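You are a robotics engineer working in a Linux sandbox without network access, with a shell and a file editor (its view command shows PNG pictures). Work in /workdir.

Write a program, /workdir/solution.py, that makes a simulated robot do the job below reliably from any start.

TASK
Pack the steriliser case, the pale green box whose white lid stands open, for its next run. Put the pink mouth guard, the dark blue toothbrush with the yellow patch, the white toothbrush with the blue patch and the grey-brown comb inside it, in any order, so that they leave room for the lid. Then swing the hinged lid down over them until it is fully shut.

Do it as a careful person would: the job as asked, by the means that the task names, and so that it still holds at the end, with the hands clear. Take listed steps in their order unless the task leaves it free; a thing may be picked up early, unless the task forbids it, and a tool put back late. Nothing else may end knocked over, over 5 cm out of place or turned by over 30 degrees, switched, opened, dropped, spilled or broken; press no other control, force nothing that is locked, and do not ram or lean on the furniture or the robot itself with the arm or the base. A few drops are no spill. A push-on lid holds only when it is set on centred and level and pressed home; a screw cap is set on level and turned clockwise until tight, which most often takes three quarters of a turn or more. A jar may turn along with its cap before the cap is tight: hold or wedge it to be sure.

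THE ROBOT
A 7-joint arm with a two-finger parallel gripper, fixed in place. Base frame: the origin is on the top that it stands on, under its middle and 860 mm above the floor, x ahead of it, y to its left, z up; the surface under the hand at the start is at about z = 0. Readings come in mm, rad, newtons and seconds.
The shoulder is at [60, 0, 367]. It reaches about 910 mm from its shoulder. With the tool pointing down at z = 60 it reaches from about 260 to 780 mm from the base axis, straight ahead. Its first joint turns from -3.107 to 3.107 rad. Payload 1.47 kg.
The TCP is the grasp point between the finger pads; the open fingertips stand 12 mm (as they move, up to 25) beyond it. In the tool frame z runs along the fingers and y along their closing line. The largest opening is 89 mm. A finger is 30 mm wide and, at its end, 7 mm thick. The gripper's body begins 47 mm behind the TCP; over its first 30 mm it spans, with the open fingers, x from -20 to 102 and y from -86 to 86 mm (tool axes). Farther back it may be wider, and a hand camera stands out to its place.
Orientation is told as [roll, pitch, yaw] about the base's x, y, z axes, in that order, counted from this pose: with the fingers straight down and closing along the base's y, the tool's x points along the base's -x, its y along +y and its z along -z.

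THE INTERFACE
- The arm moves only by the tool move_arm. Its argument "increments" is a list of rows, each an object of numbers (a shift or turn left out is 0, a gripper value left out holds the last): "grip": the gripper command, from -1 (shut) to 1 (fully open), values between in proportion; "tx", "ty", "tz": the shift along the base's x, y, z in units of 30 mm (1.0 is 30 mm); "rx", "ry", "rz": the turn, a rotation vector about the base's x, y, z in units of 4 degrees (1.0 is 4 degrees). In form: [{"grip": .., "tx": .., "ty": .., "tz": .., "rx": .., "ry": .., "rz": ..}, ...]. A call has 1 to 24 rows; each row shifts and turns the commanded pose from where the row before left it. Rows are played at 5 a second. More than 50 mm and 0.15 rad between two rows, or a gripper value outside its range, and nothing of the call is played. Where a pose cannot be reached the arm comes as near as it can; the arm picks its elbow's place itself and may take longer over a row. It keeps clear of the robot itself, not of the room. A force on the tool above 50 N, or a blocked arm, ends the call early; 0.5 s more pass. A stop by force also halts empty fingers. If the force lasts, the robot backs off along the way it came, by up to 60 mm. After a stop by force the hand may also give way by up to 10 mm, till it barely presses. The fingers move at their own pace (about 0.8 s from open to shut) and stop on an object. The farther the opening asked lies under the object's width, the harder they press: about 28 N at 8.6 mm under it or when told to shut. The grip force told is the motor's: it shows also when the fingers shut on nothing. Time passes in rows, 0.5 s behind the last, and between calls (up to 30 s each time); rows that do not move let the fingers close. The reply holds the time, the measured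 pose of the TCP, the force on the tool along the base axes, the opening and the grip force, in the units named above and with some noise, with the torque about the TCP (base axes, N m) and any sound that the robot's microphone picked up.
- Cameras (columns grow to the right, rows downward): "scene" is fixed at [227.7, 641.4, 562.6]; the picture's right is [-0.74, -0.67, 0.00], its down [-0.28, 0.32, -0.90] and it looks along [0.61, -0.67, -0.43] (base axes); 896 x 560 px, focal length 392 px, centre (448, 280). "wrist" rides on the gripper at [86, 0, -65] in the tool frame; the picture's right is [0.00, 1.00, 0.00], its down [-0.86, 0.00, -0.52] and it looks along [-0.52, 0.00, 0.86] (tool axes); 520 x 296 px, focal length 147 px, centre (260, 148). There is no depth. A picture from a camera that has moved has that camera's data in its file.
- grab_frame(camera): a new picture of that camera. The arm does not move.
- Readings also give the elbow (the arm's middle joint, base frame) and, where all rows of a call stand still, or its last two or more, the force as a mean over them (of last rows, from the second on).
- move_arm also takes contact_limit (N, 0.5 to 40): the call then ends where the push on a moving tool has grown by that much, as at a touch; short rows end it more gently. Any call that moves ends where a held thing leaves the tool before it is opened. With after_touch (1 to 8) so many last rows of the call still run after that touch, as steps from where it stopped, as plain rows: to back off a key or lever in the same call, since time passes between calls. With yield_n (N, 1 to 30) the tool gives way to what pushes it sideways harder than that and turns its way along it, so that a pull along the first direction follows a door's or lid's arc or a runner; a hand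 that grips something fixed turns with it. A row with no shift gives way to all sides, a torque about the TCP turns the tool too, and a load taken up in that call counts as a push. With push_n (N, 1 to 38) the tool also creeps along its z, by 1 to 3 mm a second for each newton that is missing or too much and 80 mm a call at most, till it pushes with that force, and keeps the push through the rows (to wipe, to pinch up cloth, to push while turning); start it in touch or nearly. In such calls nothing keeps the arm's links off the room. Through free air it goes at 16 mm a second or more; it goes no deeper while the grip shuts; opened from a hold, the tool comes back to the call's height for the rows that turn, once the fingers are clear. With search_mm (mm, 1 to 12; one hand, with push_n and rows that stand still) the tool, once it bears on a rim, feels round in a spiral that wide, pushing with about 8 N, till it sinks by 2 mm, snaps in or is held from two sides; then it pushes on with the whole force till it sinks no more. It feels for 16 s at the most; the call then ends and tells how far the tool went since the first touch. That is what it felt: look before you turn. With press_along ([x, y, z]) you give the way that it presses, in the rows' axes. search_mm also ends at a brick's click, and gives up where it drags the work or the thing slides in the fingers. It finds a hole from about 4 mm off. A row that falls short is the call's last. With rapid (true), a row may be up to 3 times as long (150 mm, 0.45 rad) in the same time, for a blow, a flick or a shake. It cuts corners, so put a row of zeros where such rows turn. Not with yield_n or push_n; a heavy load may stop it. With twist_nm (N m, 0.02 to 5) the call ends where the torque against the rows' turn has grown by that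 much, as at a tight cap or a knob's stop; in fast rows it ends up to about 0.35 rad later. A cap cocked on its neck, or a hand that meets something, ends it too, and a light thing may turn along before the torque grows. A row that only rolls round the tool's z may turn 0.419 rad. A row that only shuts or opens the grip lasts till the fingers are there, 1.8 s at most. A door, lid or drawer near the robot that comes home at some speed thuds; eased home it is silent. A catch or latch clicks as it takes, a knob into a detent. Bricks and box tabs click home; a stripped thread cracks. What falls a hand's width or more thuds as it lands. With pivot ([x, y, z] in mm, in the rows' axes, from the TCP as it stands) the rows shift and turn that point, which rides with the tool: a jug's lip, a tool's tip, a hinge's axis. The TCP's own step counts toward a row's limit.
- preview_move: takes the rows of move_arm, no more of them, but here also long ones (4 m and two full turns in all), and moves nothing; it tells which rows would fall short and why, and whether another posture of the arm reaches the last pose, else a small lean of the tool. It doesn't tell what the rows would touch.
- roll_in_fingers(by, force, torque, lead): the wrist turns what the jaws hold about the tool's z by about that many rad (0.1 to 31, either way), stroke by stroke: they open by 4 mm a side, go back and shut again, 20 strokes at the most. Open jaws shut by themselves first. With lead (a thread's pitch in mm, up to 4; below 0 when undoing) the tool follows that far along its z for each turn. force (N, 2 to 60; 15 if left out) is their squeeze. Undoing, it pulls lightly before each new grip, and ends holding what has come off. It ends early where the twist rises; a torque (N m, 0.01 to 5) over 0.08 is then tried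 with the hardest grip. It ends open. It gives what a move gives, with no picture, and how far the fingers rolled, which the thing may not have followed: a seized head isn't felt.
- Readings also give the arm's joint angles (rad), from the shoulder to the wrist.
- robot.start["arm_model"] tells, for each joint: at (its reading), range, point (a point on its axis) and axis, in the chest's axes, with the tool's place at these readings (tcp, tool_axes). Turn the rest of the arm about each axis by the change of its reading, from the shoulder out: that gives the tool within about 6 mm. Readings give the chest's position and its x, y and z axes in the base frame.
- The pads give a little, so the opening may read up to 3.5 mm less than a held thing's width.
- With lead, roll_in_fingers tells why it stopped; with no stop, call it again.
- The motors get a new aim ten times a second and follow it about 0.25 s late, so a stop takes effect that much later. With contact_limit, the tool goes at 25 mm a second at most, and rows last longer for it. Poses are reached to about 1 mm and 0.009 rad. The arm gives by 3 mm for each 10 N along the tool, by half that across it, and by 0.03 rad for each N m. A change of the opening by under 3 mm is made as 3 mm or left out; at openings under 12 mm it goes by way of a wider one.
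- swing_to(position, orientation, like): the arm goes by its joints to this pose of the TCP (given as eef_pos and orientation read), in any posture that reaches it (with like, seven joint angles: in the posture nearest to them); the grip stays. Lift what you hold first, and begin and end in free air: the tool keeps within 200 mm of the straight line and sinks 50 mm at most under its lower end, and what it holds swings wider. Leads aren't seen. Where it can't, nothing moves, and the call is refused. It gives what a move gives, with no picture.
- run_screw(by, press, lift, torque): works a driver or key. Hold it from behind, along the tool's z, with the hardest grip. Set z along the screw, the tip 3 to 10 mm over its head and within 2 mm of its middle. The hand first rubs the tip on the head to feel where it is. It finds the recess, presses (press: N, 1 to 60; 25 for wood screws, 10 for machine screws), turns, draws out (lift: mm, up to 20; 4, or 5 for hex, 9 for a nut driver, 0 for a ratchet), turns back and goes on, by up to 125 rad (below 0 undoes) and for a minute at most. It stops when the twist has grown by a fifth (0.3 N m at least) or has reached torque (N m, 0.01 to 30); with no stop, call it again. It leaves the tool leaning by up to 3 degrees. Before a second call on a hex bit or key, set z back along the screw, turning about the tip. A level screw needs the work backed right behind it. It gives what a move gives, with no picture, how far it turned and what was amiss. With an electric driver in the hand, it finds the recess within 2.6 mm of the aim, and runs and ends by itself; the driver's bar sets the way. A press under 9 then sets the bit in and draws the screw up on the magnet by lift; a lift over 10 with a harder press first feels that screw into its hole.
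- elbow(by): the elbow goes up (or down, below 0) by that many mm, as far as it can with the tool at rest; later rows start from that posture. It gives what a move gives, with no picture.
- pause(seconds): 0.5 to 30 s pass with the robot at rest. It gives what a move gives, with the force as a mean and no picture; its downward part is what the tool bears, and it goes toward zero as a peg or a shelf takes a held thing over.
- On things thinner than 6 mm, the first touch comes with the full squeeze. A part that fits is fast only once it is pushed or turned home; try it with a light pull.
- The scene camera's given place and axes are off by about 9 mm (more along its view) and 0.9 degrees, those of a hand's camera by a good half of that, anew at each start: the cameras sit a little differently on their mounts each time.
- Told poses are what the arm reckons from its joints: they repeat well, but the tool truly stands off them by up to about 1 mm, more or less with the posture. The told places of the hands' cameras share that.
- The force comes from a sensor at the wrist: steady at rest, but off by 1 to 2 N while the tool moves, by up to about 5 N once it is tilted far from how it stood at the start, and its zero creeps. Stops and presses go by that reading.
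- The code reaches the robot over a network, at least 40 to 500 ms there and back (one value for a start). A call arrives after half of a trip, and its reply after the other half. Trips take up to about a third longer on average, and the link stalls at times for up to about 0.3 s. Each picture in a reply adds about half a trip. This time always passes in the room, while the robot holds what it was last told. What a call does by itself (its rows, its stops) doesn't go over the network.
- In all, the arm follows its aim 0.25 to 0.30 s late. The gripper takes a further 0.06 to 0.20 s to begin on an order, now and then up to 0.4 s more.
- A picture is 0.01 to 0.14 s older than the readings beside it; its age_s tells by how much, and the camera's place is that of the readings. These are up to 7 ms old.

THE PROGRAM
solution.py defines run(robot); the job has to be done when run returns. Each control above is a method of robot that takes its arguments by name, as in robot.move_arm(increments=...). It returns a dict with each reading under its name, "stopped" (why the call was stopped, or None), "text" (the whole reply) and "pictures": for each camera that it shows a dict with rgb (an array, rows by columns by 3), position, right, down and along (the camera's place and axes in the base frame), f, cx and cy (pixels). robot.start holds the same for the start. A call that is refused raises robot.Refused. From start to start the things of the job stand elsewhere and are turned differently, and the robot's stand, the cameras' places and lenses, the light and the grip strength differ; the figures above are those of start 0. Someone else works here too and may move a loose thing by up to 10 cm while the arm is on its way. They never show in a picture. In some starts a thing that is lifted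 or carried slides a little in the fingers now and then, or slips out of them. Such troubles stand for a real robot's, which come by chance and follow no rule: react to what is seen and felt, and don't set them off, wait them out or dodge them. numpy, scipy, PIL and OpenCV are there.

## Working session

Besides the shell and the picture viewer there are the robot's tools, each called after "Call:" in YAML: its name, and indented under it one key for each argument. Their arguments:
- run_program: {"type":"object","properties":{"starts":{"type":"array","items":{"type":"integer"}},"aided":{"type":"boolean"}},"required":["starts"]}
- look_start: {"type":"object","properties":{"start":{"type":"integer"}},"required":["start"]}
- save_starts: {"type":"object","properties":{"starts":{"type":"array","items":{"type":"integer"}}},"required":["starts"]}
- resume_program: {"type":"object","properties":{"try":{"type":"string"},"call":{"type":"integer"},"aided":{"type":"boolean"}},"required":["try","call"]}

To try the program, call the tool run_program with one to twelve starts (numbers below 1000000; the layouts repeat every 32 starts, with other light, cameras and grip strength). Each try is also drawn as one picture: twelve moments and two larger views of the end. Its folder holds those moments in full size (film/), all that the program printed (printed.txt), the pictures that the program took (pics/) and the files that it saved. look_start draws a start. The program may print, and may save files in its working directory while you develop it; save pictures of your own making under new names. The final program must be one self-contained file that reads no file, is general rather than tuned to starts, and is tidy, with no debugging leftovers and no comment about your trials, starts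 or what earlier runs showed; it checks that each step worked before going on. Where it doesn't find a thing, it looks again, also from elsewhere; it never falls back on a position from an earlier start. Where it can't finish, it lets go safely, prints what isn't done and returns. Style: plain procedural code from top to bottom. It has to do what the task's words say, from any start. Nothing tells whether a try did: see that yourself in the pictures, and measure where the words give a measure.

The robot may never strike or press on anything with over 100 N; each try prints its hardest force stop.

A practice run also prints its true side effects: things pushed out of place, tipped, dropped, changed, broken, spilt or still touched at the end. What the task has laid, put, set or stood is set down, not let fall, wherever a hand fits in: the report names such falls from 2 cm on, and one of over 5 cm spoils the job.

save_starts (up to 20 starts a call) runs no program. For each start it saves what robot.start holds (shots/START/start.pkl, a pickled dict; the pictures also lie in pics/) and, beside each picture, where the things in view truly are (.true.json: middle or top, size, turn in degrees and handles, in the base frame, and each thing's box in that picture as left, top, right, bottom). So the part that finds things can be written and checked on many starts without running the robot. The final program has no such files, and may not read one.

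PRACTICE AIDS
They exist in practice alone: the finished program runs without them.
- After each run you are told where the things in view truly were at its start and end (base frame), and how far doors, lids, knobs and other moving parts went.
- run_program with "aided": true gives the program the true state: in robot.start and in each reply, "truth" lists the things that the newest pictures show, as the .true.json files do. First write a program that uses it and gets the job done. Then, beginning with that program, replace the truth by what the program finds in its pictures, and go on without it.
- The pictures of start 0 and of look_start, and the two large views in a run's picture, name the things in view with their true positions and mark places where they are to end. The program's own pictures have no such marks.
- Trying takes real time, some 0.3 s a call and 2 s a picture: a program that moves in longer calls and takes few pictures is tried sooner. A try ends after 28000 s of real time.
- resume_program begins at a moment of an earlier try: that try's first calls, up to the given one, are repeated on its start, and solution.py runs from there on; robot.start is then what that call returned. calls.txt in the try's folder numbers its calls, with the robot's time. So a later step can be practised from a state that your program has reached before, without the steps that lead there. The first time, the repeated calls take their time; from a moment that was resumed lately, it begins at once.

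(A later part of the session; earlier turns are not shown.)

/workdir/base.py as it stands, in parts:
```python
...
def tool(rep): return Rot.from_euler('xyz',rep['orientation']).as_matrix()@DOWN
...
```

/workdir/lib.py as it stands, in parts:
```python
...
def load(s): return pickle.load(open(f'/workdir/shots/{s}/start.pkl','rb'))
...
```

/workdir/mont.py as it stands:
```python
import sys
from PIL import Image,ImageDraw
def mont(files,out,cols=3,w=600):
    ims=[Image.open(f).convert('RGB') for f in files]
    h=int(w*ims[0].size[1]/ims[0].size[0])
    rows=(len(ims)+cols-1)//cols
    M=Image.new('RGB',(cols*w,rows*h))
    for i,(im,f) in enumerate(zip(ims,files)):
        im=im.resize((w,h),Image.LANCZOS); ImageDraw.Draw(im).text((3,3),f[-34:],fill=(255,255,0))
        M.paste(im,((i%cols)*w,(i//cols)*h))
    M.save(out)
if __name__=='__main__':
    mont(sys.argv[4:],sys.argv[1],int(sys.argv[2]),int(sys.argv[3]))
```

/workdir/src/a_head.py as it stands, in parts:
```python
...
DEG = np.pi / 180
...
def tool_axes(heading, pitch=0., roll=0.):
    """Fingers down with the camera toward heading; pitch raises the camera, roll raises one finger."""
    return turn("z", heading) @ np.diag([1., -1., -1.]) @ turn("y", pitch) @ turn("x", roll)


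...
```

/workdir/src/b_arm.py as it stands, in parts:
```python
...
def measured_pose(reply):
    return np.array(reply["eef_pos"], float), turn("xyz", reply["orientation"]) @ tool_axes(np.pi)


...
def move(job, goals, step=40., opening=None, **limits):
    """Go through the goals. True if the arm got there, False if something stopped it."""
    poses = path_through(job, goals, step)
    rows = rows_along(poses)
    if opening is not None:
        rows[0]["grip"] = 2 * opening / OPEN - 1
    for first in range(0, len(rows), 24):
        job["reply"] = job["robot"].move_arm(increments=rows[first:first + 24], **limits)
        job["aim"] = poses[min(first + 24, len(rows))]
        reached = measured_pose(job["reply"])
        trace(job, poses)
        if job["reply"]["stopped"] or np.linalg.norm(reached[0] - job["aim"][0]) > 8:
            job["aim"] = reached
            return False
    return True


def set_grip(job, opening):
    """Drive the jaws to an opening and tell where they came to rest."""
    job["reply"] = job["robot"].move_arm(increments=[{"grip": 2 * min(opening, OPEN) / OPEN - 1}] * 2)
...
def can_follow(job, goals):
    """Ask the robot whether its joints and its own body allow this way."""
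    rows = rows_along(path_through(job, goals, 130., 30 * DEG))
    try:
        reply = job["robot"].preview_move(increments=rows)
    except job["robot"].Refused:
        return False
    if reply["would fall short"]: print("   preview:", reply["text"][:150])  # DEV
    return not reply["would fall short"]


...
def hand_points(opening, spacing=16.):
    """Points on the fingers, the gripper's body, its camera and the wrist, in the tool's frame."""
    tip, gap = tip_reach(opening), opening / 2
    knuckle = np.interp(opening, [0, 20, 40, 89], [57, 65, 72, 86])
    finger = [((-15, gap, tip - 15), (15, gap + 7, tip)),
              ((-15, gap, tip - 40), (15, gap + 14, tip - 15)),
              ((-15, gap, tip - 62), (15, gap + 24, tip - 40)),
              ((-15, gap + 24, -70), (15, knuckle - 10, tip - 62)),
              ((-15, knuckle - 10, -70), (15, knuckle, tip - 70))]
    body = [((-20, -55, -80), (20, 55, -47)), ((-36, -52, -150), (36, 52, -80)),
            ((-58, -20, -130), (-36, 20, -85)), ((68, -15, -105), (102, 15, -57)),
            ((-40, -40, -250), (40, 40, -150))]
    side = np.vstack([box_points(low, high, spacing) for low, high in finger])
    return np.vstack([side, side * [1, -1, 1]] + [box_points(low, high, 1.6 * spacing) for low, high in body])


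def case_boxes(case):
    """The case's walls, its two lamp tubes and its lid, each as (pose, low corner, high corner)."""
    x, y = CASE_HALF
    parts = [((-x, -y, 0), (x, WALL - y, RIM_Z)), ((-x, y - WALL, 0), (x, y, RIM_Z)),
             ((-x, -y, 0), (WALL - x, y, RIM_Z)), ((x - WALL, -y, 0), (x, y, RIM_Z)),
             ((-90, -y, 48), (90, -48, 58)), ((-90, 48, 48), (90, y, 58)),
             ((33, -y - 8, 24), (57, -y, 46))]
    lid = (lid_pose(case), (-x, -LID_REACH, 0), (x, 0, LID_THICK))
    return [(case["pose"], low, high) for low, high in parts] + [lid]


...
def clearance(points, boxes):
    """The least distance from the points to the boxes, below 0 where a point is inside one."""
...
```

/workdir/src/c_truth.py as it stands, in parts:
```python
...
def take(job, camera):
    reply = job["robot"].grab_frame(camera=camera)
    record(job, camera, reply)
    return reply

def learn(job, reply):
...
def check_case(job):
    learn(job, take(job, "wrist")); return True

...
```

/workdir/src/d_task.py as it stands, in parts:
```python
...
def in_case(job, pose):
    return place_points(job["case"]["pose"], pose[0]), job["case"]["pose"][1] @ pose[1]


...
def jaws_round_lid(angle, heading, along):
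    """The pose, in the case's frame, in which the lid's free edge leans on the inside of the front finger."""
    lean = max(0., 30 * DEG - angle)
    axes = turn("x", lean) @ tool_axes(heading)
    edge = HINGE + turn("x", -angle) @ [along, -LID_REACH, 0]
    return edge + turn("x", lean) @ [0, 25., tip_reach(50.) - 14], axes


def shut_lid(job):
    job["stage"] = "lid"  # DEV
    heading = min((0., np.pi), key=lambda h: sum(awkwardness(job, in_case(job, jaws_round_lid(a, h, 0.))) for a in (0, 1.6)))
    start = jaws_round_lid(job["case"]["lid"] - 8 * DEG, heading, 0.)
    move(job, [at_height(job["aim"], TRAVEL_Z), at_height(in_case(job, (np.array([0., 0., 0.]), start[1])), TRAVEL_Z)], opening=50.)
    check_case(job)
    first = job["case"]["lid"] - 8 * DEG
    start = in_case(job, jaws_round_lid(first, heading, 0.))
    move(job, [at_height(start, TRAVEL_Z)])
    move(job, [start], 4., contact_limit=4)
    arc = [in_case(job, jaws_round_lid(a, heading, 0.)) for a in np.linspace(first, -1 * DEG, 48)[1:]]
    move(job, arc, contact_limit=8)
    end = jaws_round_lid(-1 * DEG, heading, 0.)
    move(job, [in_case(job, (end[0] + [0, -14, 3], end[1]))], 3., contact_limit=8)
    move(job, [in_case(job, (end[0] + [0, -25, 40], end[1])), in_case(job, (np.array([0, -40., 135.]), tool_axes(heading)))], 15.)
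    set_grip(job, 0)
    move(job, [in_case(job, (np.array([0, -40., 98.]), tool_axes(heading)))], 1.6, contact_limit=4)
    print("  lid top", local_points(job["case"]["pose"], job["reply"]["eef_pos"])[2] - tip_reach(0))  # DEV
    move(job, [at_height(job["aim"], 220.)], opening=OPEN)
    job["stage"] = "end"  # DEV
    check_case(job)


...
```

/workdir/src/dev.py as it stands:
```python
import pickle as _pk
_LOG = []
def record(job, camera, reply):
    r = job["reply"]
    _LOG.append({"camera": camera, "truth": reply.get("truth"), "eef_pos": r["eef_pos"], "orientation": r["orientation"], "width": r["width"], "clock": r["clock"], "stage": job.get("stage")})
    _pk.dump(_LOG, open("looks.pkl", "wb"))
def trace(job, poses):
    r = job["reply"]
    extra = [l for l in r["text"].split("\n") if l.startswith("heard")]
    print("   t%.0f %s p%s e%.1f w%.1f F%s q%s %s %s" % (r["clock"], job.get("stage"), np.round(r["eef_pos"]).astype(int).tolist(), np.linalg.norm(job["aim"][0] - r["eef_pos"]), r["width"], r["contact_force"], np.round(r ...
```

Call:
run_program:
  starts: [4]
  aided: true

```text
start 4: the program crashed; ended at 19 s after 11 calls; force stops 0; side effects: none; picture: runs/005_start4/film.png
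truly, at the start (base frame, mm): mouth guard middle [264.0, 92.0, 6.0], turned 153.0 degrees; UV steriliser middle [474.0, -206.0, 35.0], turned -117.0 degrees; toothbrush middle [492.0, -49.0, 6.0], turned -92.0 degrees; toothbrush middle [459.0, 13.0, 6.0], turned -92.0 degrees; comb middle [654.0, 53.0, 3.0], turned 5.0 degrees; UV steriliser lid middle [547.0, -244.0, 145.0], turned to 100.1 degrees (shut 0.0, open 105.0); UV steriliser start button middle [394.0, -216.0, 35.0], slid to -0.0 (shut 0.0, open 3.0)
truly, at the end (base frame, mm): mouth guard middle [264.0, 92.0, 6.0], turned 153.0 degrees; UV steriliser middle [474.0, -206.0, 35.0], turned -117.0 degrees; toothbrush middle [492.0, -49.0, 6.0], turned -92.0 degrees; toothbrush middle [459.0, 13.0, 6.0], turned -92.0 degrees; comb middle [654.0, 53.0, 3.0], turned 5.0 degrees; UV steriliser lid middle [547.0, -244.0, 145.0], turned to 100.1 degrees (shut 0.0, open 105.0); UV steriliser start button middle [394.0, -216.0, 35.0], slid to -0.0 (shut 0.0, open 3.0); UV steriliser cord middle [537.0, -274.0, 31.0]; UV steriliser plug middle [548.0, -306.0, 22.0], turned -179.0 degrees; gold ring middle [620.0, -190.0, 3.0], turned 180.0 degrees; red gel nail stand middle [250.0, -230.0, 13.0], turned 180.0 degrees; ultrasonic bath start button middle [715.0, -333.0, 55.0], slid to -0.0 (shut 0.0, open 3.0); silver bangle middle [710.0, -250.0, 4.0], turned 180.0 degrees; water jug middle [790.0, -120.0, 73.0], turned 70.0 degrees; ultrasonic bath lid middle [750.0, -423.0, 114.0], turned to -0.0 degrees (shut 0.0, open 105.0); teal gel nail stand middle [150.0, -180.0, 13.0], turned 180.0 degrees
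truly, parts that move: UV steriliser lid turns from 0 (shut) to 105 (open) degrees: 100.1 at the start, 100.1 to 100.1 on the way, 100.1 at the end; UV steriliser start button slides from 0 (shut) to 3 (open) mm: -0 at the start, -0 to -0 on the way, -0 at the end; nail lamp start button slides from 0 (shut) to 3 (open) mm: -0 at the start, -0 to -0 on the way, -0 at the end; ultrasonic bath start button slides from 0 (shut) to 3 (open) mm: -0 at the start, -0 to -0 on the way, -0 at the end; ultrasonic bath lid turns from 0 (shut) to 105 (open) degrees: -0 at the start, -0 to -0 on the way, -0 at the end
   t4 survey p[452, -75, 289] e1.1 w88.8 F[0.1, -0.2, -0.2] q[0.4, -0.6, -0.7, 2.8, -0.9, 0.4, 0.6]  
   t7 survey p[317, 307, 290] e0.5 w88.8 F[0.2, -0.2, -0.5] q[1.2, -0.5, -0.4, 2.8, -0.6, 0.3, 0.4]  
   t10 survey p[460, 1, 290] e0.8 w88.8 F[0.3, -0.7, -0.3] q[0.6, -0.6, -0.7, 2.8, -0.8, 0.4, 0.6]  
   t13 survey p[317, -306, 290] e0.9 w88.8 F[0.1, -0.2, -0.7] q[-0.1, -0.7, -0.9, 2.8, -1.1, 0.5, 0.8]  
   t18 case p[465, -200, 261] e2.1 w88.8 F[-0.1, -0.8, -0.5] q[1.2, -0.5, -1.6, 2.2, -0.6, 1.1, -1.1]  
Traceback (most recent call last):
  File "solution.py", line 519, in run
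    held = pick_up(job, name)
  File "solution.py", line 374, in pick_up
    grasp = plan_grasp(job, name)
  File "solution.py", line 356, in plan_grasp
    if can_follow(job, way_to_hover(job, choice["pose"]) + [choice["pose"]]):
       ~~~~~~~~~~^^^^^^^^^^^^^^^^^^^^^^^^^^^^^^^^^^^^^^^^^^^^^^^^^^^^^^^^^^^
  File "solution.py", line 166, in can_follow
    if reply["would fall short"]: print("   preview:", reply["text"][:150])  # DEV
       ~~~~~^^^^^^^^^^^^^^^^^^^^
KeyError: 'would fall short'
```

```bash
cd /workdir; sed -i 's/if reply\["would fall short"\]: print/if "would fall short" in reply: print/; s/return not reply\["would fall short"\]/return "would fall short" not in reply/' src/b_arm.py; cat src/a_head.py src/dev.py src/b_arm.py src/c_truth.py src/d_task.py > solution.py
```

```text
(no output)
```

Call:
run_program:
  starts: [4]
  aided: true

```text
start 4: the program ran to its end; ended at 220 s after 100 calls; force stops 0; side effects: none; picture: runs/006_start4/film.png
truly, at the start (base frame, mm): mouth guard middle [264.0, 92.0, 6.0], turned 153.0 degrees; UV steriliser middle [474.0, -206.0, 35.0], turned -117.0 degrees; toothbrush middle [492.0, -49.0, 6.0], turned -92.0 degrees; toothbrush middle [459.0, 13.0, 6.0], turned -92.0 degrees; comb middle [654.0, 53.0, 3.0], turned 5.0 degrees; UV steriliser lid middle [547.0, -244.0, 145.0], turned to 100.1 degrees (shut 0.0, open 105.0); UV steriliser start button middle [394.0, -216.0, 35.0], slid to -0.0 (shut 0.0, open 3.0)
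truly, at the end (base frame, mm): UV steriliser middle [476.0, -207.0, 35.0], turned -117.0 degrees; UV steriliser lid middle [470.0, -204.0, 76.0], turned to -0.0 degrees (shut 0.0, open 105.0); UV steriliser start button middle [395.0, -216.0, 35.0], slid to -0.0 (shut 0.0, open 3.0); UV steriliser cord middle [538.0, -274.0, 31.0]; UV steriliser plug middle [548.0, -306.0, 22.0], turned -180.0 degrees; gold ring middle [620.0, -190.0, 3.0], turned 180.0 degrees; red gel nail stand middle [250.0, -230.0, 13.0], turned 180.0 degrees; brass hoop middle [610.0, -280.0, 3.0], turned 180.0 degrees; silver bangle middle [710.0, -250.0, 4.0], turned 180.0 degrees; ultrasonic bath start button middle [715.0, -333.0, 55.0], slid to -0.0 (shut 0.0, open 3.0); teal gel nail stand middle [150.0, -180.0, 13.0], turned 180.0 degrees; nail lamp start button middle [180.0, -440.0, 94.0], slid to -0.0 (shut 0.0, open 3.0); water jug middle [790.0, -120.0, 73.0], turned 70.0 degrees; nail lamp middle [180.0, -438.0, 46.0], turned 180.0 degrees; ultrasonic bath lid middle [750.0, -423.0, 114.0], turned to -0.0 degrees (shut 0.0, open 105.0); ultrasonic bath middle [750.0, -419.0, 55.0], turned 180.0 degrees
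truly, parts that move: UV steriliser lid turns from 0 (shut) to 105 (open) degrees: 100.1 at the start, -0 to 105 on the way, -0 at the end; UV steriliser start button slides from 0 (shut) to 3 (open) mm: -0 at the start, -0 to -0 on the way, -0 at the end; nail lamp start button slides from 0 (shut) to 3 (open) mm: -0 at the start, -0 to -0 on the way, -0 at the end; ultrasonic bath start button slides from 0 (shut) to 3 (open) mm: -0 at the start, -0 to -0 on the way, -0 at the end; ultrasonic bath lid turns from 0 (shut) to 105 (open) degrees: -0 at the start, -0 to -0 on the way, -0 at the end; nail drawer slides from 0 (shut) to 400 (open) mm: 0 at the start, 0 to 0 on the way, 0 at the end
 63] e0.4 w58.8 F[0.3, -0.5, -0.8] q[2.2, -0.4, -2.3, 2.7, -1.1, 0.3, 1.0]  
  release mouth guard (np.int64(-75), 0, 0, array([20., -6., 41.]), np.float64(12.6), np.float64(19.0), 6)
   t167 carry mouth guard p[422, -156, 186] e0.7 w58.8 F[0.1, -0.3, -0.5] q[0.7, -0.0, -1.1, 2.5, -0.0, 0.6, 2.2]  
   t170 carry mouth guard p[442, -212, 150] e0.7 w58.8 F[0.8, -0.7, -0.4] q[0.5, 0.4, -1.0, 2.3, 0.5, 0.6, 2.5]  
   t171 lower mouth guard p[459, -220, 116] e0.7 w58.8 F[0.5, -0.3, -0.6] q[0.4, 0.5, -0.8, 2.3, 0.7, 0.6, 2.4]  
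   t174 lower mouth guard p[459, -221, 69] e0.3 w58.8 F[0.2, -0.4, -0.4] q[0.2, 0.6, -0.7, 2.2, 0.8, 0.5, 2.3]  
   t177 lower mouth guard p[459, -220, 58] e22.4 w58.8 F[0.4, -0.6, 0.3] q[0.2, 0.7, -0.7, 2.2, 0.8, 0.5, 2.2]  STOP stopped in row 10: the force on the tool changed by as much as was asked; the commanded po
  height mouth guard 17.4 [0.13, 0.04, -0.01]
   t178 lower mouth guard p[459, -220, 58] e0.0 w67.6 F[0.4, -0.9, -0.5] q[0.2, 0.7, -0.7, 2.2, 0.8, 0.5, 2.2]  
   t180 lower mouth guard p[459, -220, 115] e0.9 w67.6 F[0.3, -0.3, -0.8] q[0.4, 0.5, -0.8, 2.3, 0.7, 0.6, 2.4]  
   t181 lower mouth guard p[443, -212, 150] e0.4 w88.8 F[0.3, -0.3, -0.5] q[0.5, 0.4, -1.0, 2.3, 0.5, 0.7, 2.5]  
   t187 lid p[462, -208, 262] e0.6 w49.6 F[0.4, -0.5, -0.5] q[1.2, -0.5, -1.6, 2.2, -0.6, 1.1, 0.7]  
   t191 lid p[474, -205, 262] e1.0 w49.6 F[0.4, 0.0, -0.6] q[1.3, -0.9, -1.5, 2.1, -1.0, 1.3, -0.9]  
   t192 lid p[572, -256, 262] e0.5 w49.6 F[0.7, 0.0, -0.5] q[1.7, -1.0, -1.7, 1.6, -1.0, 1.4, -1.0]  
   t195 lid p[572, -255, 224] e0.4 w49.6 F[0.6, -0.6, -0.3] q[1.7, -1.0, -1.8, 1.7, -1.0, 1.3, -1.0]  
   t201 lid p[469, -203, 186] e0.5 w49.6 F[0.8, -0.5, -0.2] q[1.4, -1.0, -1.6, 2.2, -1.1, 1.2, -0.8]  
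   t206 lid p[422, -178, 91] e1.0 w50.0 F[-0.2, 0.2, -0.7] q[1.1, -1.1, -1.9, 2.6, -2.3, 0.8, -0.1] ['heard: thud'] 
   t208 lid p[408, -172, 94] e1.2 w49.6 F[0.3, -0.3, -0.4] q[1.1, -1.0, -1.9, 2.7, -2.3, 0.8, -0.1]  
   t211 lid p[438, -186, 135] e1.4 w49.6 F[0.5, -0.2, -0.2] q[1.3, -0.9, -1.8, 2.3, -1.2, 1.0, -0.8]  
   t213 lid p[438, -186, 135] e1.5 w0.0 F[0.4, -0.1, -0.3] q[1.3, -0.9, -1.8, 2.3, -1.2, 1.0, -0.8]  
   t218 lid p[438, -186, 105] e7.5 w0.0 F[0.5, -0.3, -0.1] q[1.4, -1.0, -1.9, 2.3, -1.2, 1.0, -0.7]  STOP stopped in row 22: the force on the tool changed by as much as was asked; the commanded po
  lid top 80.69999999999999
   t220 lid p[438, -187, 220] e0.3 w88.8 F[0.4, -0.2, -0.4] q[1.2, -0.9, -1.5, 2.3, -1.0, 1.2, -0.8]
```

```bash
cd /workdir; d=$(ls -d runs/* | tail -1); cat $d/printed.txt | sed -E 's/STOP stopped in row ([0-9]+): the force on the tool changed.*/TOUCH/' | cut -c1-170; ls $d
```

```text
   t4 survey p[452, -76, 290] e0.6 w88.8 F[-0.2, -0.3, -0.3] q[0.4, -0.6, -0.7, 2.8, -0.9, 0.4, 0.6]  
   t8 survey p[317, 307, 290] e0.7 w88.8 F[0.0, -0.3, -0.5] q[1.2, -0.5, -0.4, 2.8, -0.6, 0.3, 0.4]  
   t11 survey p[461, 0, 291] e1.0 w88.8 F[0.4, -0.3, -0.3] q[0.5, -0.6, -0.6, 2.8, -0.8, 0.4, 0.6]  
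   t14 survey p[317, -306, 290] e0.6 w88.8 F[0.1, -0.5, -0.5] q[-0.1, -0.7, -0.9, 2.8, -1.1, 0.5, 0.8]  
   t18 case p[465, -199, 261] e2.2 w88.8 F[0.1, -0.4, -0.4] q[1.2, -0.5, -1.6, 2.2, -0.6, 1.1, -1.1]  
  grasp comb (array([0., 0.]), 0, 0, 0, 0) 0.0 twist 0
   t22 hover comb p[654, 55, 110] e2.1 w88.8 F[-0.2, -0.3, -0.1] q[2.6, -0.9, -2.3, 1.6, -0.8, 0.9, 0.5]  
   t24 grasp comb p[653, 55, 55] e2.2 w48.3 F[0.0, -0.3, -0.4] q[2.7, -1.0, -2.4, 1.6, -0.8, 0.8, 0.5]  
   t27 grasp comb p[653, 56, 26] e2.7 w48.3 F[0.2, -0.2, -0.3] q[2.7, -1.1, -2.5, 1.6, -0.9, 0.8, 0.5]  
   t29 grasp comb p[653, 56, 26] e2.7 w30.0 F[0.3, -0.1, -0.4] q[2.7, -1.1, -2.5, 1.6, -0.9, 0.8, 0.5]  
   t30 grasp comb p[653, 55, 65] e2.6 w30.0 F[0.2, -0.4, -0.7] q[2.6, -1.0, -2.4, 1.6, -0.8, 0.9, 0.5]  
  release comb (180, 0, 8, array([-14., -12.,  46.]), np.float64(3.3), np.float64(18.7), 5)
   t37 carry comb p[457, -180, 149] e2.1 w30.0 F[0.2, -0.5, -0.7] q[1.6, -0.7, -2.0, 2.2, -0.8, 1.0, -1.0]  
   t38 lower comb p[469, -186, 121] e1.7 w30.0 F[0.1, -0.2, -0.5] q[1.7, -0.8, -2.1, 2.1, -0.8, 1.0, -1.0]  
   t41 lower comb p[468, -186, 73] e2.2 w30.0 F[0.2, -0.2, -0.6] q[1.8, -0.8, -2.2, 2.1, -0.9, 0.9, -0.9]  
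   t46 lower comb p[468, -186, 46] e5.2 w30.0 F[0.0, -0.2, -0.4] q[1.8, -0.9, -2.2, 2.1, -1.0, 0.9, -0.9]  TOUCH
  height comb -0.3 [0.04, 0.01, -0.02]
   t47 lower comb p[468, -186, 46] e0.1 w38.9 F[0.1, -0.3, -0.3] q[1.8, -0.9, -2.2, 2.1, -1.0, 0.9, -0.9]  
   t49 lower comb p[469, -188, 121] e0.7 w38.9 F[0.3, -0.2, -0.3] q[1.7, -0.8, -2.0, 2.1, -0.8, 1.0, -1.0]  
   t51 lower comb p[458, -182, 150] e0.7 w88.4 F[0.4, -0.1, -0.4] q[1.6, -0.7, -2.0, 2.2, -0.8, 1.0, -1.0]  
  grasp blue toothbrush (array([27.,  0.]), 0, 0, -8, -12) 13.5 twist 7
   t56 hover blue toothbrush p[534, -27, 116] e0.7 w88.4 F[0.5, -0.6, -0.4] q[2.4, -0.7, -2.3, 2.0, -0.8, 1.0, 0.6]  
   t58 grasp blue toothbrush p[526, -39, 62] e0.6 w30.0 F[0.1, -0.1, -0.3] q[2.4, -0.8, -2.4, 2.0, -1.0, 0.9, 0.7]  
   t61 grasp blue toothbrush p[522, -47, 33] e1.4 w30.0 F[0.3, -0.3, -0.3] q[2.4, -0.8, -2.4, 2.0, -1.0, 0.9, 0.7]  
   t62 grasp blue toothbrush p[522, -46, 33] e1.2 w8.8 F[0.6, -0.4, -0.2] q[2.4, -0.8, -2.4, 2.0, -1.0, 0.9, 0.7]  
   t64 grasp blue toothbrush p[527, -38, 72] e0.9 w8.8 F[0.3, -0.5, -0.8] q[2.4, -0.7, -2.4, 2.0, -1.0, 0.9, 0.7]  
  release blue toothbrush (0, -8, 8, array([30., 10., 53.]), np.float64(8.5), np.float64(19.4), 8)
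   t71 carry blue toothbrush p[438, -222, 150] e0.9 w8.8 F[0.7, -0.2, -0.6] q[1.8, -0.2, -2.4, 2.5, -0.0, 0.4, 1.4]  
   t73 lower blue toothbrush p[469, -238, 128] e0.4 w8.8 F[-0.2, -0.2, -0.3] q[1.9, -0.4, -2.5, 2.3, -0.2, 0.4, 1.6]  
   t76 lower blue toothbrush p[469, -238, 81] e0.7 w8.8 F[0.0, -0.2, -0.3] q[2.0, -0.5, -2.6, 2.3, -0.3, 0.2, 1.6]  
   t81 lower blue toothbrush p[469, -238, 51] e3.5 w8.8 F[0.1, 0.3, 0.0] q[2.1, -0.6, -2.7, 2.3, -0.4, 0.2, 1.7]  TOUCH
  height blue toothbrush -1.7 [-0.04, 0.02, -0.01]
   t82 lower blue toothbrush p[469, -238, 51] e0.6 w17.6 F[0.1, -0.1, 0.0] q[2.1, -0.6, -2.7, 2.3, -0.4, 0.2, 1.7]  
   t84 lower blue toothbrush p[468, -236, 128] e1.6 w17.6 F[0.0, -0.2, -0.7] q[1.9, -0.4, -2.5, 2.4, -0.2, 0.4, 1.6]  
   t86 lower blue toothbrush p[438, -221, 150] e0.8 w88.8 F[0.5, 0.0, -0.3] q[1.7, -0.2, -2.3, 2.5, -0.0, 0.4, 1.5]  
  grasp white toothbrush (array([12.,  0.]), 0, 0, 0, 0) 0.0 twist -2
   t92 hover white toothbrush p[471, 11, 110] e1.1 w88.8 F[0.1, -0.4, -0.1] q[2.3, -0.4, -2.3, 2.4, -0.6, 0.5, 0.5]  
   t94 grasp white toothbrush p[472, 12, 55] e1.0 w30.0 F[0.1, -0.3, -0.4] q[2.5, -0.5, -2.5, 2.4, -0.8, 0.4, 0.6]  
   t97 grasp white toothbrush p[471, 11, 26] e0.2 w30.0 F[0.0, -0.4, -0.1] q[2.5, -0.6, -2.6, 2.3, -1.0, 0.4, 0.7]  
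   t98 grasp white toothbrush p[471, 11, 26] e0.2 w11.5 F[0.0, -0.6, -0.1] q[2.5, -0.6, -2.6, 2.3, -1.0, 0.4, 0.7]  
   t100 grasp white toothbrush p[471, 11, 66] e0.4 w11.5 F[0.3, -0.2, -0.5] q[2.4, -0.5, -2.5, 2.4, -0.8, 0.5, 0.6]  
  release white toothbrush (0, 0, -8, array([12., -9., 45.]), np.float64(7.6), np.float64(19.0), 7)
   t108 carry white toothbrush p[446, -206, 150] e0.7 w11.1 F[0.2, -0.4, -0.3] q[2.0, -0.4, -2.5, 2.2, -0.3, 0.8, 1.8]  
   t110 lower white toothbrush p[461, -213, 121] e1.0 w11.1 F[0.1, -0.3, -0.8] q[2.1, -0.5, -2.5, 2.2, -0.4, 0.8, 1.8]  
   t113 lower white toothbrush p[462, -212, 73] e1.3 w11.1 F[0.4, -0.3, -0.6] q[2.1, -0.6, -2.6, 2.1, -0.5, 0.7, 1.9]  
   t117 lower white toothbrush p[461, -212, 51] e10.4 w11.1 F[0.6, 0.0, -0.5] q[2.1, -0.7, -2.6, 2.1, -0.5, 0.6, 1.9]  TOUCH
  height white toothbrush 5.3 [0.02, 0.07, -0.01]
   t119 lower white toothbrush p[461, -212, 51] e0.1 w20.8 F[0.5, 0.1, -0.7] q[2.1, -0.7, -2.6, 2.1, -0.5, 0.6, 1.9]  
   t121 lower white toothbrush p[460, -212, 120] e0.7 w20.8 F[0.0, -0.4, -0.8] q[2.0, -0.5, -2.5, 2.2, -0.4, 0.8, 1.9]  
   t122 lower white toothbrush p[446, -205, 150] e0.7 w88.4 F[0.0, -0.4, -0.7] q[1.9, -0.4, -2.4, 2.2, -0.3, 0.8, 1.8]  
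  grasp mouth guard (array([ 3.33429343, -7.7990103 ]), 60, 3, -8, 0) 2.5 twist 7
   t129 hover mouth guard p[295, 121, 262] e0.7 w88.4 F[0.2, -0.5, -0.4] q[1.4, -0.8, -0.8, 2.7, -0.5, 1.3, 0.4]  
   t131 hover mouth guard p[277, 109, 109] e0.4 w88.4 F[-0.1, -0.6, -0.2] q[1.6, -0.3, -1.3, 2.9, -0.6, 0.6, 0.3]  
   t132 grasp mouth guard p[271, 104, 54] e0.7 w76.4 F[0.1, 0.0, -0.4] q[2.7, -0.3, -2.4, 2.9, -0.9, 0.3, 0.5]  
   t135 grasp mouth guard p[268, 102, 25] e0.8 w76.4 F[0.0, -0.3, -0.3] q[2.6, -0.5, -2.4, 2.8, -1.3, 0.4, 0.8]  
   t137 grasp mouth guard p[267, 102, 25] e0.9 w58.8 F[0.5, -0.8, 3.7] q[2.6, -0.5, -2.4, 2.8, -1.3, 0.4, 0.8]  
   t139 grasp mouth guard p[272, 105, 64] e0.5 w58.8 F[0.4, -0.3, -0.8] q[2.3, -0.3, -2.1, 2.9, -0.9, 0.4, 0.6]  
  release mouth guard (np.int64(-60), -2, 0, array([34., -2., 47.]), np.float64(9.0), np.float64(10.1), 9)
   t146 carry mouth guard p[324, 28, 185] e148.7 w6.1 F[0.6, 0.0, -0.3] q[1.0, -0.6, -1.0, 2.8, -0.7, 0.9, 1.0] ['heard: thud'] STOP stopped in row 13: the held thing lef
  RETRY mouth guard
   t147 lost mouth guard p[324, 28, 263] e0.8 w88.8 F[0.2, -0.3, -0.3] q[1.0, -0.8, -0.8, 2.7, -0.6, 1.2, 1.0]  
  grasp mouth guard (array([-3.33429343, -7.7990103 ]), 120, 3, 0, 0) 0.2 twist -13
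   t150 hover mouth guard p[356, 20, 108] e1.0 w88.8 F[0.6, 0.2, -0.5] q[1.6, -0.3, -1.7, 2.8, -0.8, 0.4, 0.8]  
   t152 grasp mouth guard p[355, 21, 52] e0.2 w76.9 F[0.0, -0.5, -0.6] q[2.2, -0.4, -2.4, 2.7, -1.2, 0.3, 1.1]  
   t155 grasp mouth guard p[355, 21, 23] e0.5 w76.9 F[0.6, -0.3, -0.2] q[2.3, -0.5, -2.6, 2.6, -1.5, 0.3, 1.3]  
   t157 grasp mouth guard p[355, 21, 23] e0.6 w58.8 F[0.6, -0.4, 0.0] q[2.3, -0.5, -2.6, 2.6, -1.5, 0.3, 1.3]  
   t159 grasp mouth guard p[355, 21, 63] e0.4 w58.8 F[0.3, -0.5, -0.8] q[2.2, -0.4, -2.3, 2.7, -1.1, 0.3, 1.0]  
  release mouth guard (np.int64(-75), 0, 0, array([20., -6., 41.]), np.float64(12.6), np.float64(19.0), 6)
   t167 carry mouth guard p[422, -156, 186] e0.7 w58.8 F[0.1, -0.3, -0.5] q[0.7, -0.0, -1.1, 2.5, -0.0, 0.6, 2.2]  
   t170 carry mouth guard p[442, -212, 150] e0.7 w58.8 F[0.8, -0.7, -0.4] q[0.5, 0.4, -1.0, 2.3, 0.5, 0.6, 2.5]  
   t171 lower mouth guard p[459, -220, 116] e0.7 w58.8 F[0.5, -0.3, -0.6] q[0.4, 0.5, -0.8, 2.3, 0.7, 0.6, 2.4]  
   t174 lower mouth guard p[459, -221, 69] e0.3 w58.8 F[0.2, -0.4, -0.4] q[0.2, 0.6, -0.7, 2.2, 0.8, 0.5, 2.3]  
   t177 lower mouth guard p[459, -220, 58] e22.4 w58.8 F[0.4, -0.6, 0.3] q[0.2, 0.7, -0.7, 2.2, 0.8, 0.5, 2.2]  TOUCH
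  height mouth guard 17.4 [0.13, 0.04, -0.01]
   t178 lower mouth guard p[459, -220, 58] e0.0 w67.6 F[0.4, -0.9, -0.5] q[0.2, 0.7, -0.7, 2.2, 0.8, 0.5, 2.2]  
   t180 lower mouth guard p[459, -220, 115] e0.9 w67.6 F[0.3, -0.3, -0.8] q[0.4, 0.5, -0.8, 2.3, 0.7, 0.6, 2.4]  
   t181 lower mouth guard p[443, -212, 150] e0.4 w88.8 F[0.3, -0.3, -0.5] q[0.5, 0.4, -1.0, 2.3, 0.5, 0.7, 2.5]  
   t187 lid p[462, -208, 262] e0.6 w49.6 F[0.4, -0.5, -0.5] q[1.2, -0.5, -1.6, 2.2, -0.6, 1.1, 0.7]  
   t191 lid p[474, -205, 262] e1.0 w49.6 F[0.4, 0.0, -0.6] q[1.3, -0.9, -1.5, 2.1, -1.0, 1.3, -0.9]  
   t192 lid p[572, -256, 262] e0.5 w49.6 F[0.7, 0.0, -0.5] q[1.7, -1.0, -1.7, 1.6, -1.0, 1.4, -1.0]  
   t195 lid p[572, -255, 224] e0.4 w49.6 F[0.6, -0.6, -0.3] q[1.7, -1.0, -1.8, 1.7, -1.0, 1.3, -1.0]  
   t201 lid p[469, -203, 186] e0.5 w49.6 F[0.8, -0.5, -0.2] q[1.4, -1.0, -1.6, 2.2, -1.1, 1.2, -0.8]  
   t206 lid p[422, -178, 91] e1.0 w50.0 F[-0.2, 0.2, -0.7] q[1.1, -1.1, -1.9, 2.6, -2.3, 0.8, -0.1] ['heard: thud'] 
   t208 lid p[408, -172, 94] e1.2 w49.6 F[0.3, -0.3, -0.4] q[1.1, -1.0, -1.9, 2.7, -2.3, 0.8, -0.1]  
   t211 lid p[438, -186, 135] e1.4 w49.6 F[0.5, -0.2, -0.2] q[1.3, -0.9, -1.8, 2.3, -1.2, 1.0, -0.8]  
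   t213 lid p[438, -186, 135] e1.5 w0.0 F[0.4, -0.1, -0.3] q[1.3, -0.9, -1.8, 2.3, -1.2, 1.0, -0.8]  
   t218 lid p[438, -186, 105] e7.5 w0.0 F[0.5, -0.3, -0.1] q[1.4, -1.0, -1.9, 2.3, -1.2, 1.0, -0.7]  TOUCH
  lid top 80.69999999999999
   t220 lid p[438, -187, 220] e0.3 w88.8 F[0.4, -0.2, -0.4] q[1.2, -0.9, -1.5, 2.3, -1.0, 1.2, -0.8]  
calls.txt
film
film.png
looks.pkl
pics
printed.txt
solution.py
```

```bash
cd /workdir
cat > tl.py <<'E'
import sys,pickle,numpy as np,glob
from lib import *
from base import tool
def looks(d):
    L=pickle.load(open(d+'/looks.pkl','rb'))
    fs=[f for f in sorted(glob.glob(d+'/pics/*.png')) if not f.split('/')[-1].startswith('000')]
    assert len(fs)==len(L),(d,len(fs),len(L))
    for l,f in zip(L,fs): l['file']=f
    return L
def tname(t):
    if t['name']=='toothbrush': return 'white toothbrush' if t['size'][2]>170 else 'blue toothbrush'
    return t['name']
if __name__=='__main__':
  for d in sys.argv[1:]:
    d=glob.glob(f'runs/{d}*')[0]; print(d); last={}
    for l in looks(d):
        o=''
        for t in l['truth'] or []:
            n=tname(t)
            if n=='UV steriliser lid': v=(t['now'],)
            elif n in('UV steriliser','comb','mouth guard','white toothbrush','blue toothbrush'): v=tuple(map(int,(*t['centre'],t['yaw'],t['tilt'],*t['foot_top_z'])))
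            else: continue
            if n in last and last[n]!=v:
                o+=f' | {n[:5] if "lid" not in n else "lid"} {v}'
                if l['stage']=='carry '+n: o+=' inhand '+str(np.round((np.array(t['centre'])-l['eef_pos'])@tool(l)))
            last[n]=v
        if o: print(' ',l['file'][-13:-10],int(l['clock']),l['stage'],o)
E
python3 tl.py 006; grep -n . runs/006_start4/calls.txt | tail -14 | cut -d: -f2 | tr '\n' ';'; python3 mont.py v/a.jpg 4 480 $(ls runs/006_start4/pics/*wrist.png | tail -n +2 | head -20)
```

```text
runs/006_start4
  025 36 carry comb  | comb (454, -179, 127, 63, 8, 122, 132) inhand [ 0.  0. 23.]
  033 50 laid comb  | comb (465, -184, 21, 63, 0, 18, 24) | lid (105.0,)
  046 71 carry blue toothbrush  | blue  (459, -200, 124, -28, 90, 115, 132) inhand [-25.  -4.  31.]
  055 86 laid blue toothbrush  | blue  (492, -217, 24, 149, 90, 17, 30)
  067 108 carry white toothbrush  | white (453, -194, 130, 152, 90, 121, 138) inhand [-14.  -3.  20.]
  075 122 laid white toothbrush  | white (469, -201, 29, 149, 90, 21, 37)
  089 146 lost mouth guard  | mouth (351, 28, 6, 51, 0, 0, 12)
  102 169 carry mouth guard  | mouth (447, -220, 133, -132, 0, 127, 139) inhand [-6. -7. 17.]
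  110 181 laid mouth guard  | mouth (463, -228, 39, -133, 13, 27, 50) | white (469, -201, 29, 148, 90, 21, 37)
  126 219 end  | mouth (465, -229, 39, -133, 13, 27, 50) | UV st (476, -207, 35, -117, 0, 0, 70) | blue  (494, -218, 24, 149, 90, 17, 30) | white (471, -202, 29, 148, 90, 21, 37) | comb (467, -184, 21, 63, 0, 18, 24) | lid (-0.0,)
87 181.5 s grab_frame;88 187.1 s move_arm;89 190.7 s move_arm;90 190.9 s grab_frame;91 192.4 s move_arm;92 195.2 s move_arm;93 201.0 s move_arm;94 206.4 s move_arm;95 208.3 s move_arm;96 210.8 s move_arm;97 212.6 s move_arm;98 217.7 s move_arm;99 219.6 s move_arm;100 219.8 s grab_frame;
```

View /workdir/v/a.jpg

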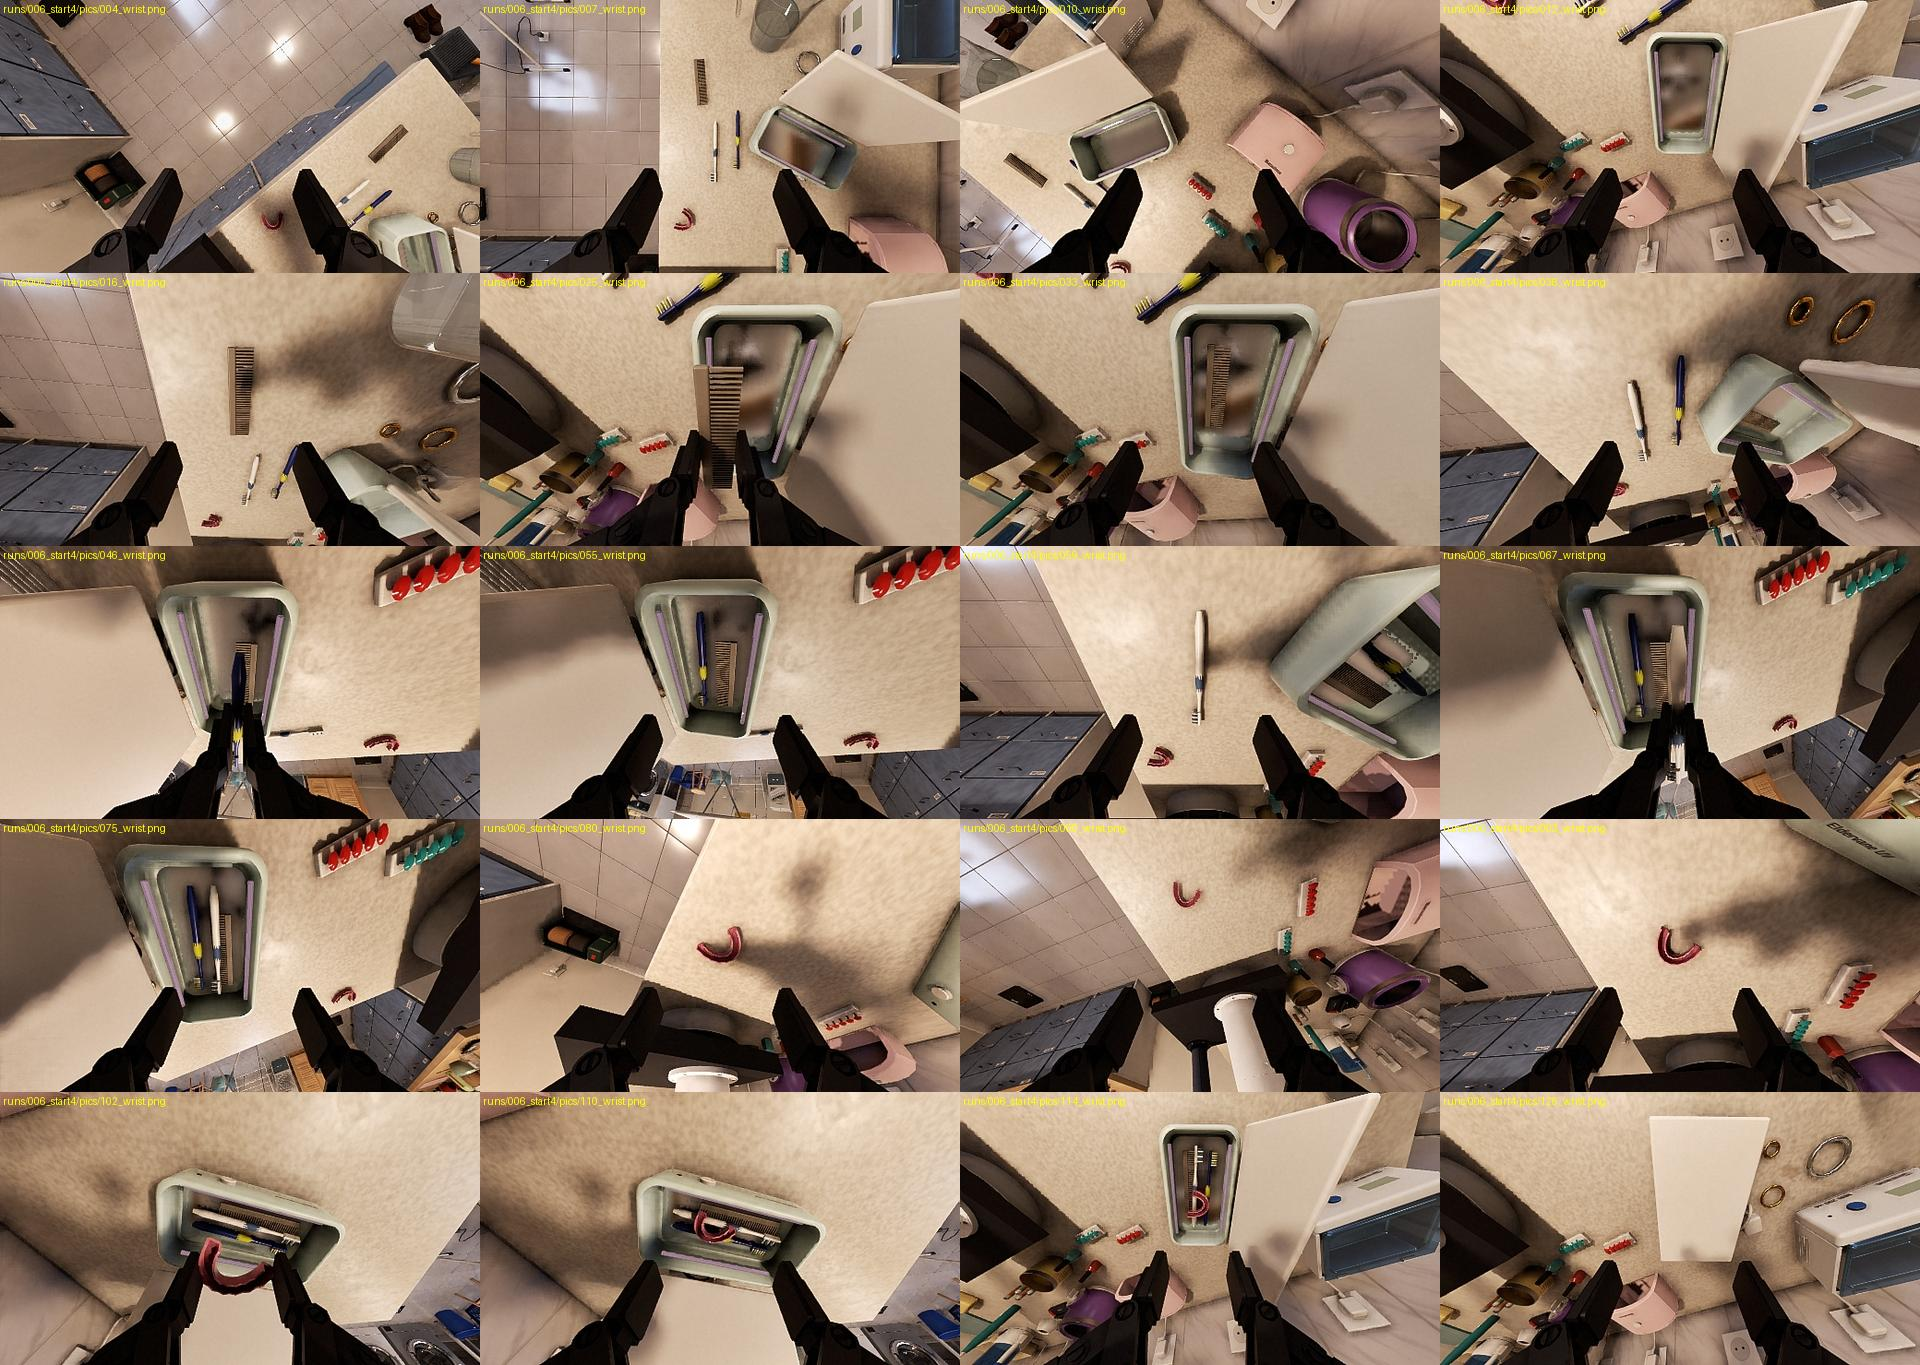

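```bash
cd /workdir; python3 - <<'E'
import re
s=open('src/b_arm.py').read()
s=s.replace('''            job["aim"] = reached
            return False
    return True
''','''            job["aim"] = reached
            return False
    # Rows add up small errors, so the tally of the aim is drawn toward what the arm reports.
    job["aim"] = ((job["aim"][0] + reached[0]) / 2,
                  Rotation.from_matrix([job["aim"][1], reached[1]]).mean().as_matrix())
    return True
''')
open('src/b_arm.py','w').write(s)
s=open('src/dev.py').read()
s='''import builtins as _b
def print(*a):
    with open("log.txt", "a") as f: _b.print(*a, file=f)
'''+s.replace('"STOP " + r["stopped"][:90] if','("TOUCH" if "as much as was asked" in r["stopped"] else "STOP " + r["stopped"][:160]) if')
open('src/dev.py','w').write(s)
E
cat src/a_head.py src/dev.py src/b_arm.py src/c_truth.py src/d_task.py > solution.py; cat >> solution.py <<'E'
def run(robot):
    job = {"robot": robot, "reply": robot.start, "aim": measured_pose(robot.start), "seen": {}, "failed": [], "shoulder": np.array([60,0,367.])}
    check_case(job); learn(job,take(job,'scene'))
    case=job['case']; heading=0. if job['aim'][1][:,0]@case['pose'][1][:,0]>0 else np.pi
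    a0=97
    for a1 in (50,38,30,20,12,8,4,2,0,-1):
        arc = [in_case(job, jaws_round_lid(a*DEG, heading, 0.)) for a in np.linspace(a0,a1,max(2,(a0-a1)//2+1))[1:]]
        move(job, arc, contact_limit=8); a0=a1
        r=job['reply']
        check_case(job); job['case']=case
        _b.print(a1,job['lidt']['now'],job['body']['centre'],r['contact_force'],r.get('heard'))
E
```

```text
(no output)
```

Call:
resume_program:
  try: "runs/006_start4"
  call: 92
  aided: true

```text
start 4: the program ran to its end; ended at 216 s after 22 calls; force stops 0; side effects: none; picture: runs/007_start4/film.png
truly, at the start (base frame, mm): mouth guard middle [264.0, 92.0, 6.0], turned 153.0 degrees; UV steriliser middle [474.0, -206.0, 35.0], turned -117.0 degrees; toothbrush middle [492.0, -49.0, 6.0], turned -92.0 degrees; toothbrush middle [459.0, 13.0, 6.0], turned -92.0 degrees; comb middle [654.0, 53.0, 3.0], turned 5.0 degrees; UV steriliser lid middle [547.0, -244.0, 145.0], turned to 100.1 degrees (shut 0.0, open 105.0); UV steriliser start button middle [394.0, -216.0, 35.0], slid to -0.0 (shut 0.0, open 3.0)
truly, at the end (base frame, mm): UV steriliser middle [477.0, -207.0, 35.0], turned -117.0 degrees; UV steriliser lid middle [471.0, -204.0, 76.0], turned to -0.0 degrees (shut 0.0, open 105.0); UV steriliser start button middle [396.0, -216.0, 35.0], slid to -0.0 (shut 0.0, open 3.0); UV steriliser plug middle [549.0, -306.0, 22.0], turned -180.0 degrees; red gel nail stand middle [250.0, -230.0, 13.0], turned 180.0 degrees; gold ring middle [620.0, -190.0, 3.0], turned 180.0 degrees; brass hoop middle [610.0, -280.0, 3.0], turned 180.0 degrees; teal gel nail stand middle [150.0, -180.0, 13.0], turned 180.0 degrees; silver bangle middle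 [710.0, -250.0, 4.0], turned 180.0 degrees; nail drawer middle [580.0, -157.0, -187.0], slid to 0.0 (shut 0.0, open 400.0); ultrasonic bath start button middle [715.0, -333.0, 55.0], slid to -0.0 (shut 0.0, open 3.0); nail lamp start button middle [180.0, -440.0, 94.0], slid to -0.0 (shut 0.0, open 3.0); nail lamp middle [180.0, -438.0, 46.0], turned 180.0 degrees; nail polish bottle middle [70.0, -270.0, 36.0], turned 180.0 degrees; water jug middle [790.0, -120.0, 73.0], turned 70.0 degrees; ultrasonic bath middle [750.0, -419.0, 55.0], turned 180.0 degrees
truly, parts that move: UV steriliser lid turns from 0 (shut) to 105 (open) degrees: 100.1 at the start, -0 to 105 on the way, -0 at the end; UV steriliser start button slides from 0 (shut) to 3 (open) mm: -0 at the start, -0 to -0 on the way, -0 at the end; nail lamp start button slides from 0 (shut) to 3 (open) mm: -0 at the start, -0 to -0 on the way, -0 at the end; ultrasonic bath lid turns from 0 (shut) to 105 (open) degrees: -0 at the start, -0 to -0 on the way, -0 at the end; nail drawer slides from 0 (shut) to 400 (open) mm: 0 at the start, 0 to 0 on the way, 0 at the end; ultrasonic bath start button slides from 0 (shut) to 3 (open) mm: -0 at the start, -0 to -0 on the way, -0 at the end
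50 62.4 [474.0, -206.0, 35.0] [0.8, -0.5, -0.5] None
38 45.5 [474.0, -206.0, 35.0] [0.3, -0.1, -0.6] None
30 32.0 [474.0, -206.0, 35.0] [0.0, 0.0, -0.6] None
20 21.8 [474.0, -206.0, 35.0] [0.0, 0.0, -1.0] None
12 13.2 [475.0, -206.0, 35.0] [0.4, 0.0, -0.5] None
8 9.4 [476.0, -207.0, 35.0] [-0.4, 0.1, -0.5] None
4 5.1 [476.0, -207.0, 35.0] [-0.2, 0.0, -0.5] None
2 2.6 [476.0, -207.0, 35.0] [-0.4, -0.5, -0.8] None
0 0.5 [476.0, -207.0, 35.0] [-0.8, 0.1, -0.5] None
-1 -0.0 [477.0, -207.0, 35.0] [0.0, -0.6, -0.4] None
```

```bash
cd /workdir; python3 - <<'E'
s=open('src/d_task.py').read()
s=s.replace("for a in np.linspace(first, -1 * DEG, 48)[1:]]","for a in np.interp(np.arange(48), [0, 16, 32, 47], [first, 45 * DEG, 8 * DEG, -1 * DEG])]")
open('src/d_task.py','w').write(s)
E
cat src/a_head.py src/dev.py src/b_arm.py src/c_truth.py src/d_task.py > solution.py; python3 - <<'E'
from solution import *
import builtins
o=(np.zeros(3),np.eye(3));B=case_boxes({'pose':o,'lid':100*DEG})
for w,y,roll in ((38,-10,0),(38,-12,8),(20,-24,0),(20,3,0)):
    H=hand_points(w);P=np.array([-14,y,44])+H@tool_axes(np.pi,0,roll*DEG).T
    for i,b in enumerate(B):
        d=clearance(P[:,None],[b]);k=d.argmin()
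        if d[k]<12: builtins.print(w,y,roll,i,d[k].round(1),H[k].round())
E
```

```text
38 -10 0 0 6.0 [-15. -43. -16.]
38 -10 0 4 1.6 [-15. -43. -16.]
38 -10 0 7 8.5 [-15.  71. -46.]
38 -12 8 0 6.6 [-15. -43. -16.]
38 -12 8 1 5.7 [-15.  61. -38.]
38 -12 8 4 3.8 [-15. -33.  -3.]
38 -12 8 7 3.1 [ 15.  71. -46.]
20 -24 0 0 1.0 [-15. -34. -26.]
20 -24 0 4 0.8 [-15. -24. -15.]
20 3 0 1 10.8 [-15.  55. -37.]
20 3 0 5 11.0 [-15.  34. -15.]
20 3 0 7 1.8 [-15.  65. -45.]
```

```bash
cd /workdir; python3 - <<'E'
s=open('src/b_arm.py').read()
s=s.replace('''              ((-15, gap, tip - 62), (15, gap + 24, tip - 40)),
''','''              ((-15, gap, tip - 49), (15, gap + 20, tip - 41)),
              ((-15, gap, tip - 62), (15, gap + 24, tip - 49)),
''').replace("((-90, -y, 48), (90, -48, 58)), ((-90, 48, 48), (90, y, 58))","((-90, -y, 48), (90, -49, 56)), ((-90, 49, 48), (90, y, 56))")
open('src/b_arm.py','w').write(s)
E
cat src/a_head.py src/dev.py src/b_arm.py src/c_truth.py src/d_task.py > solution.py
```

```text
(no output)
```

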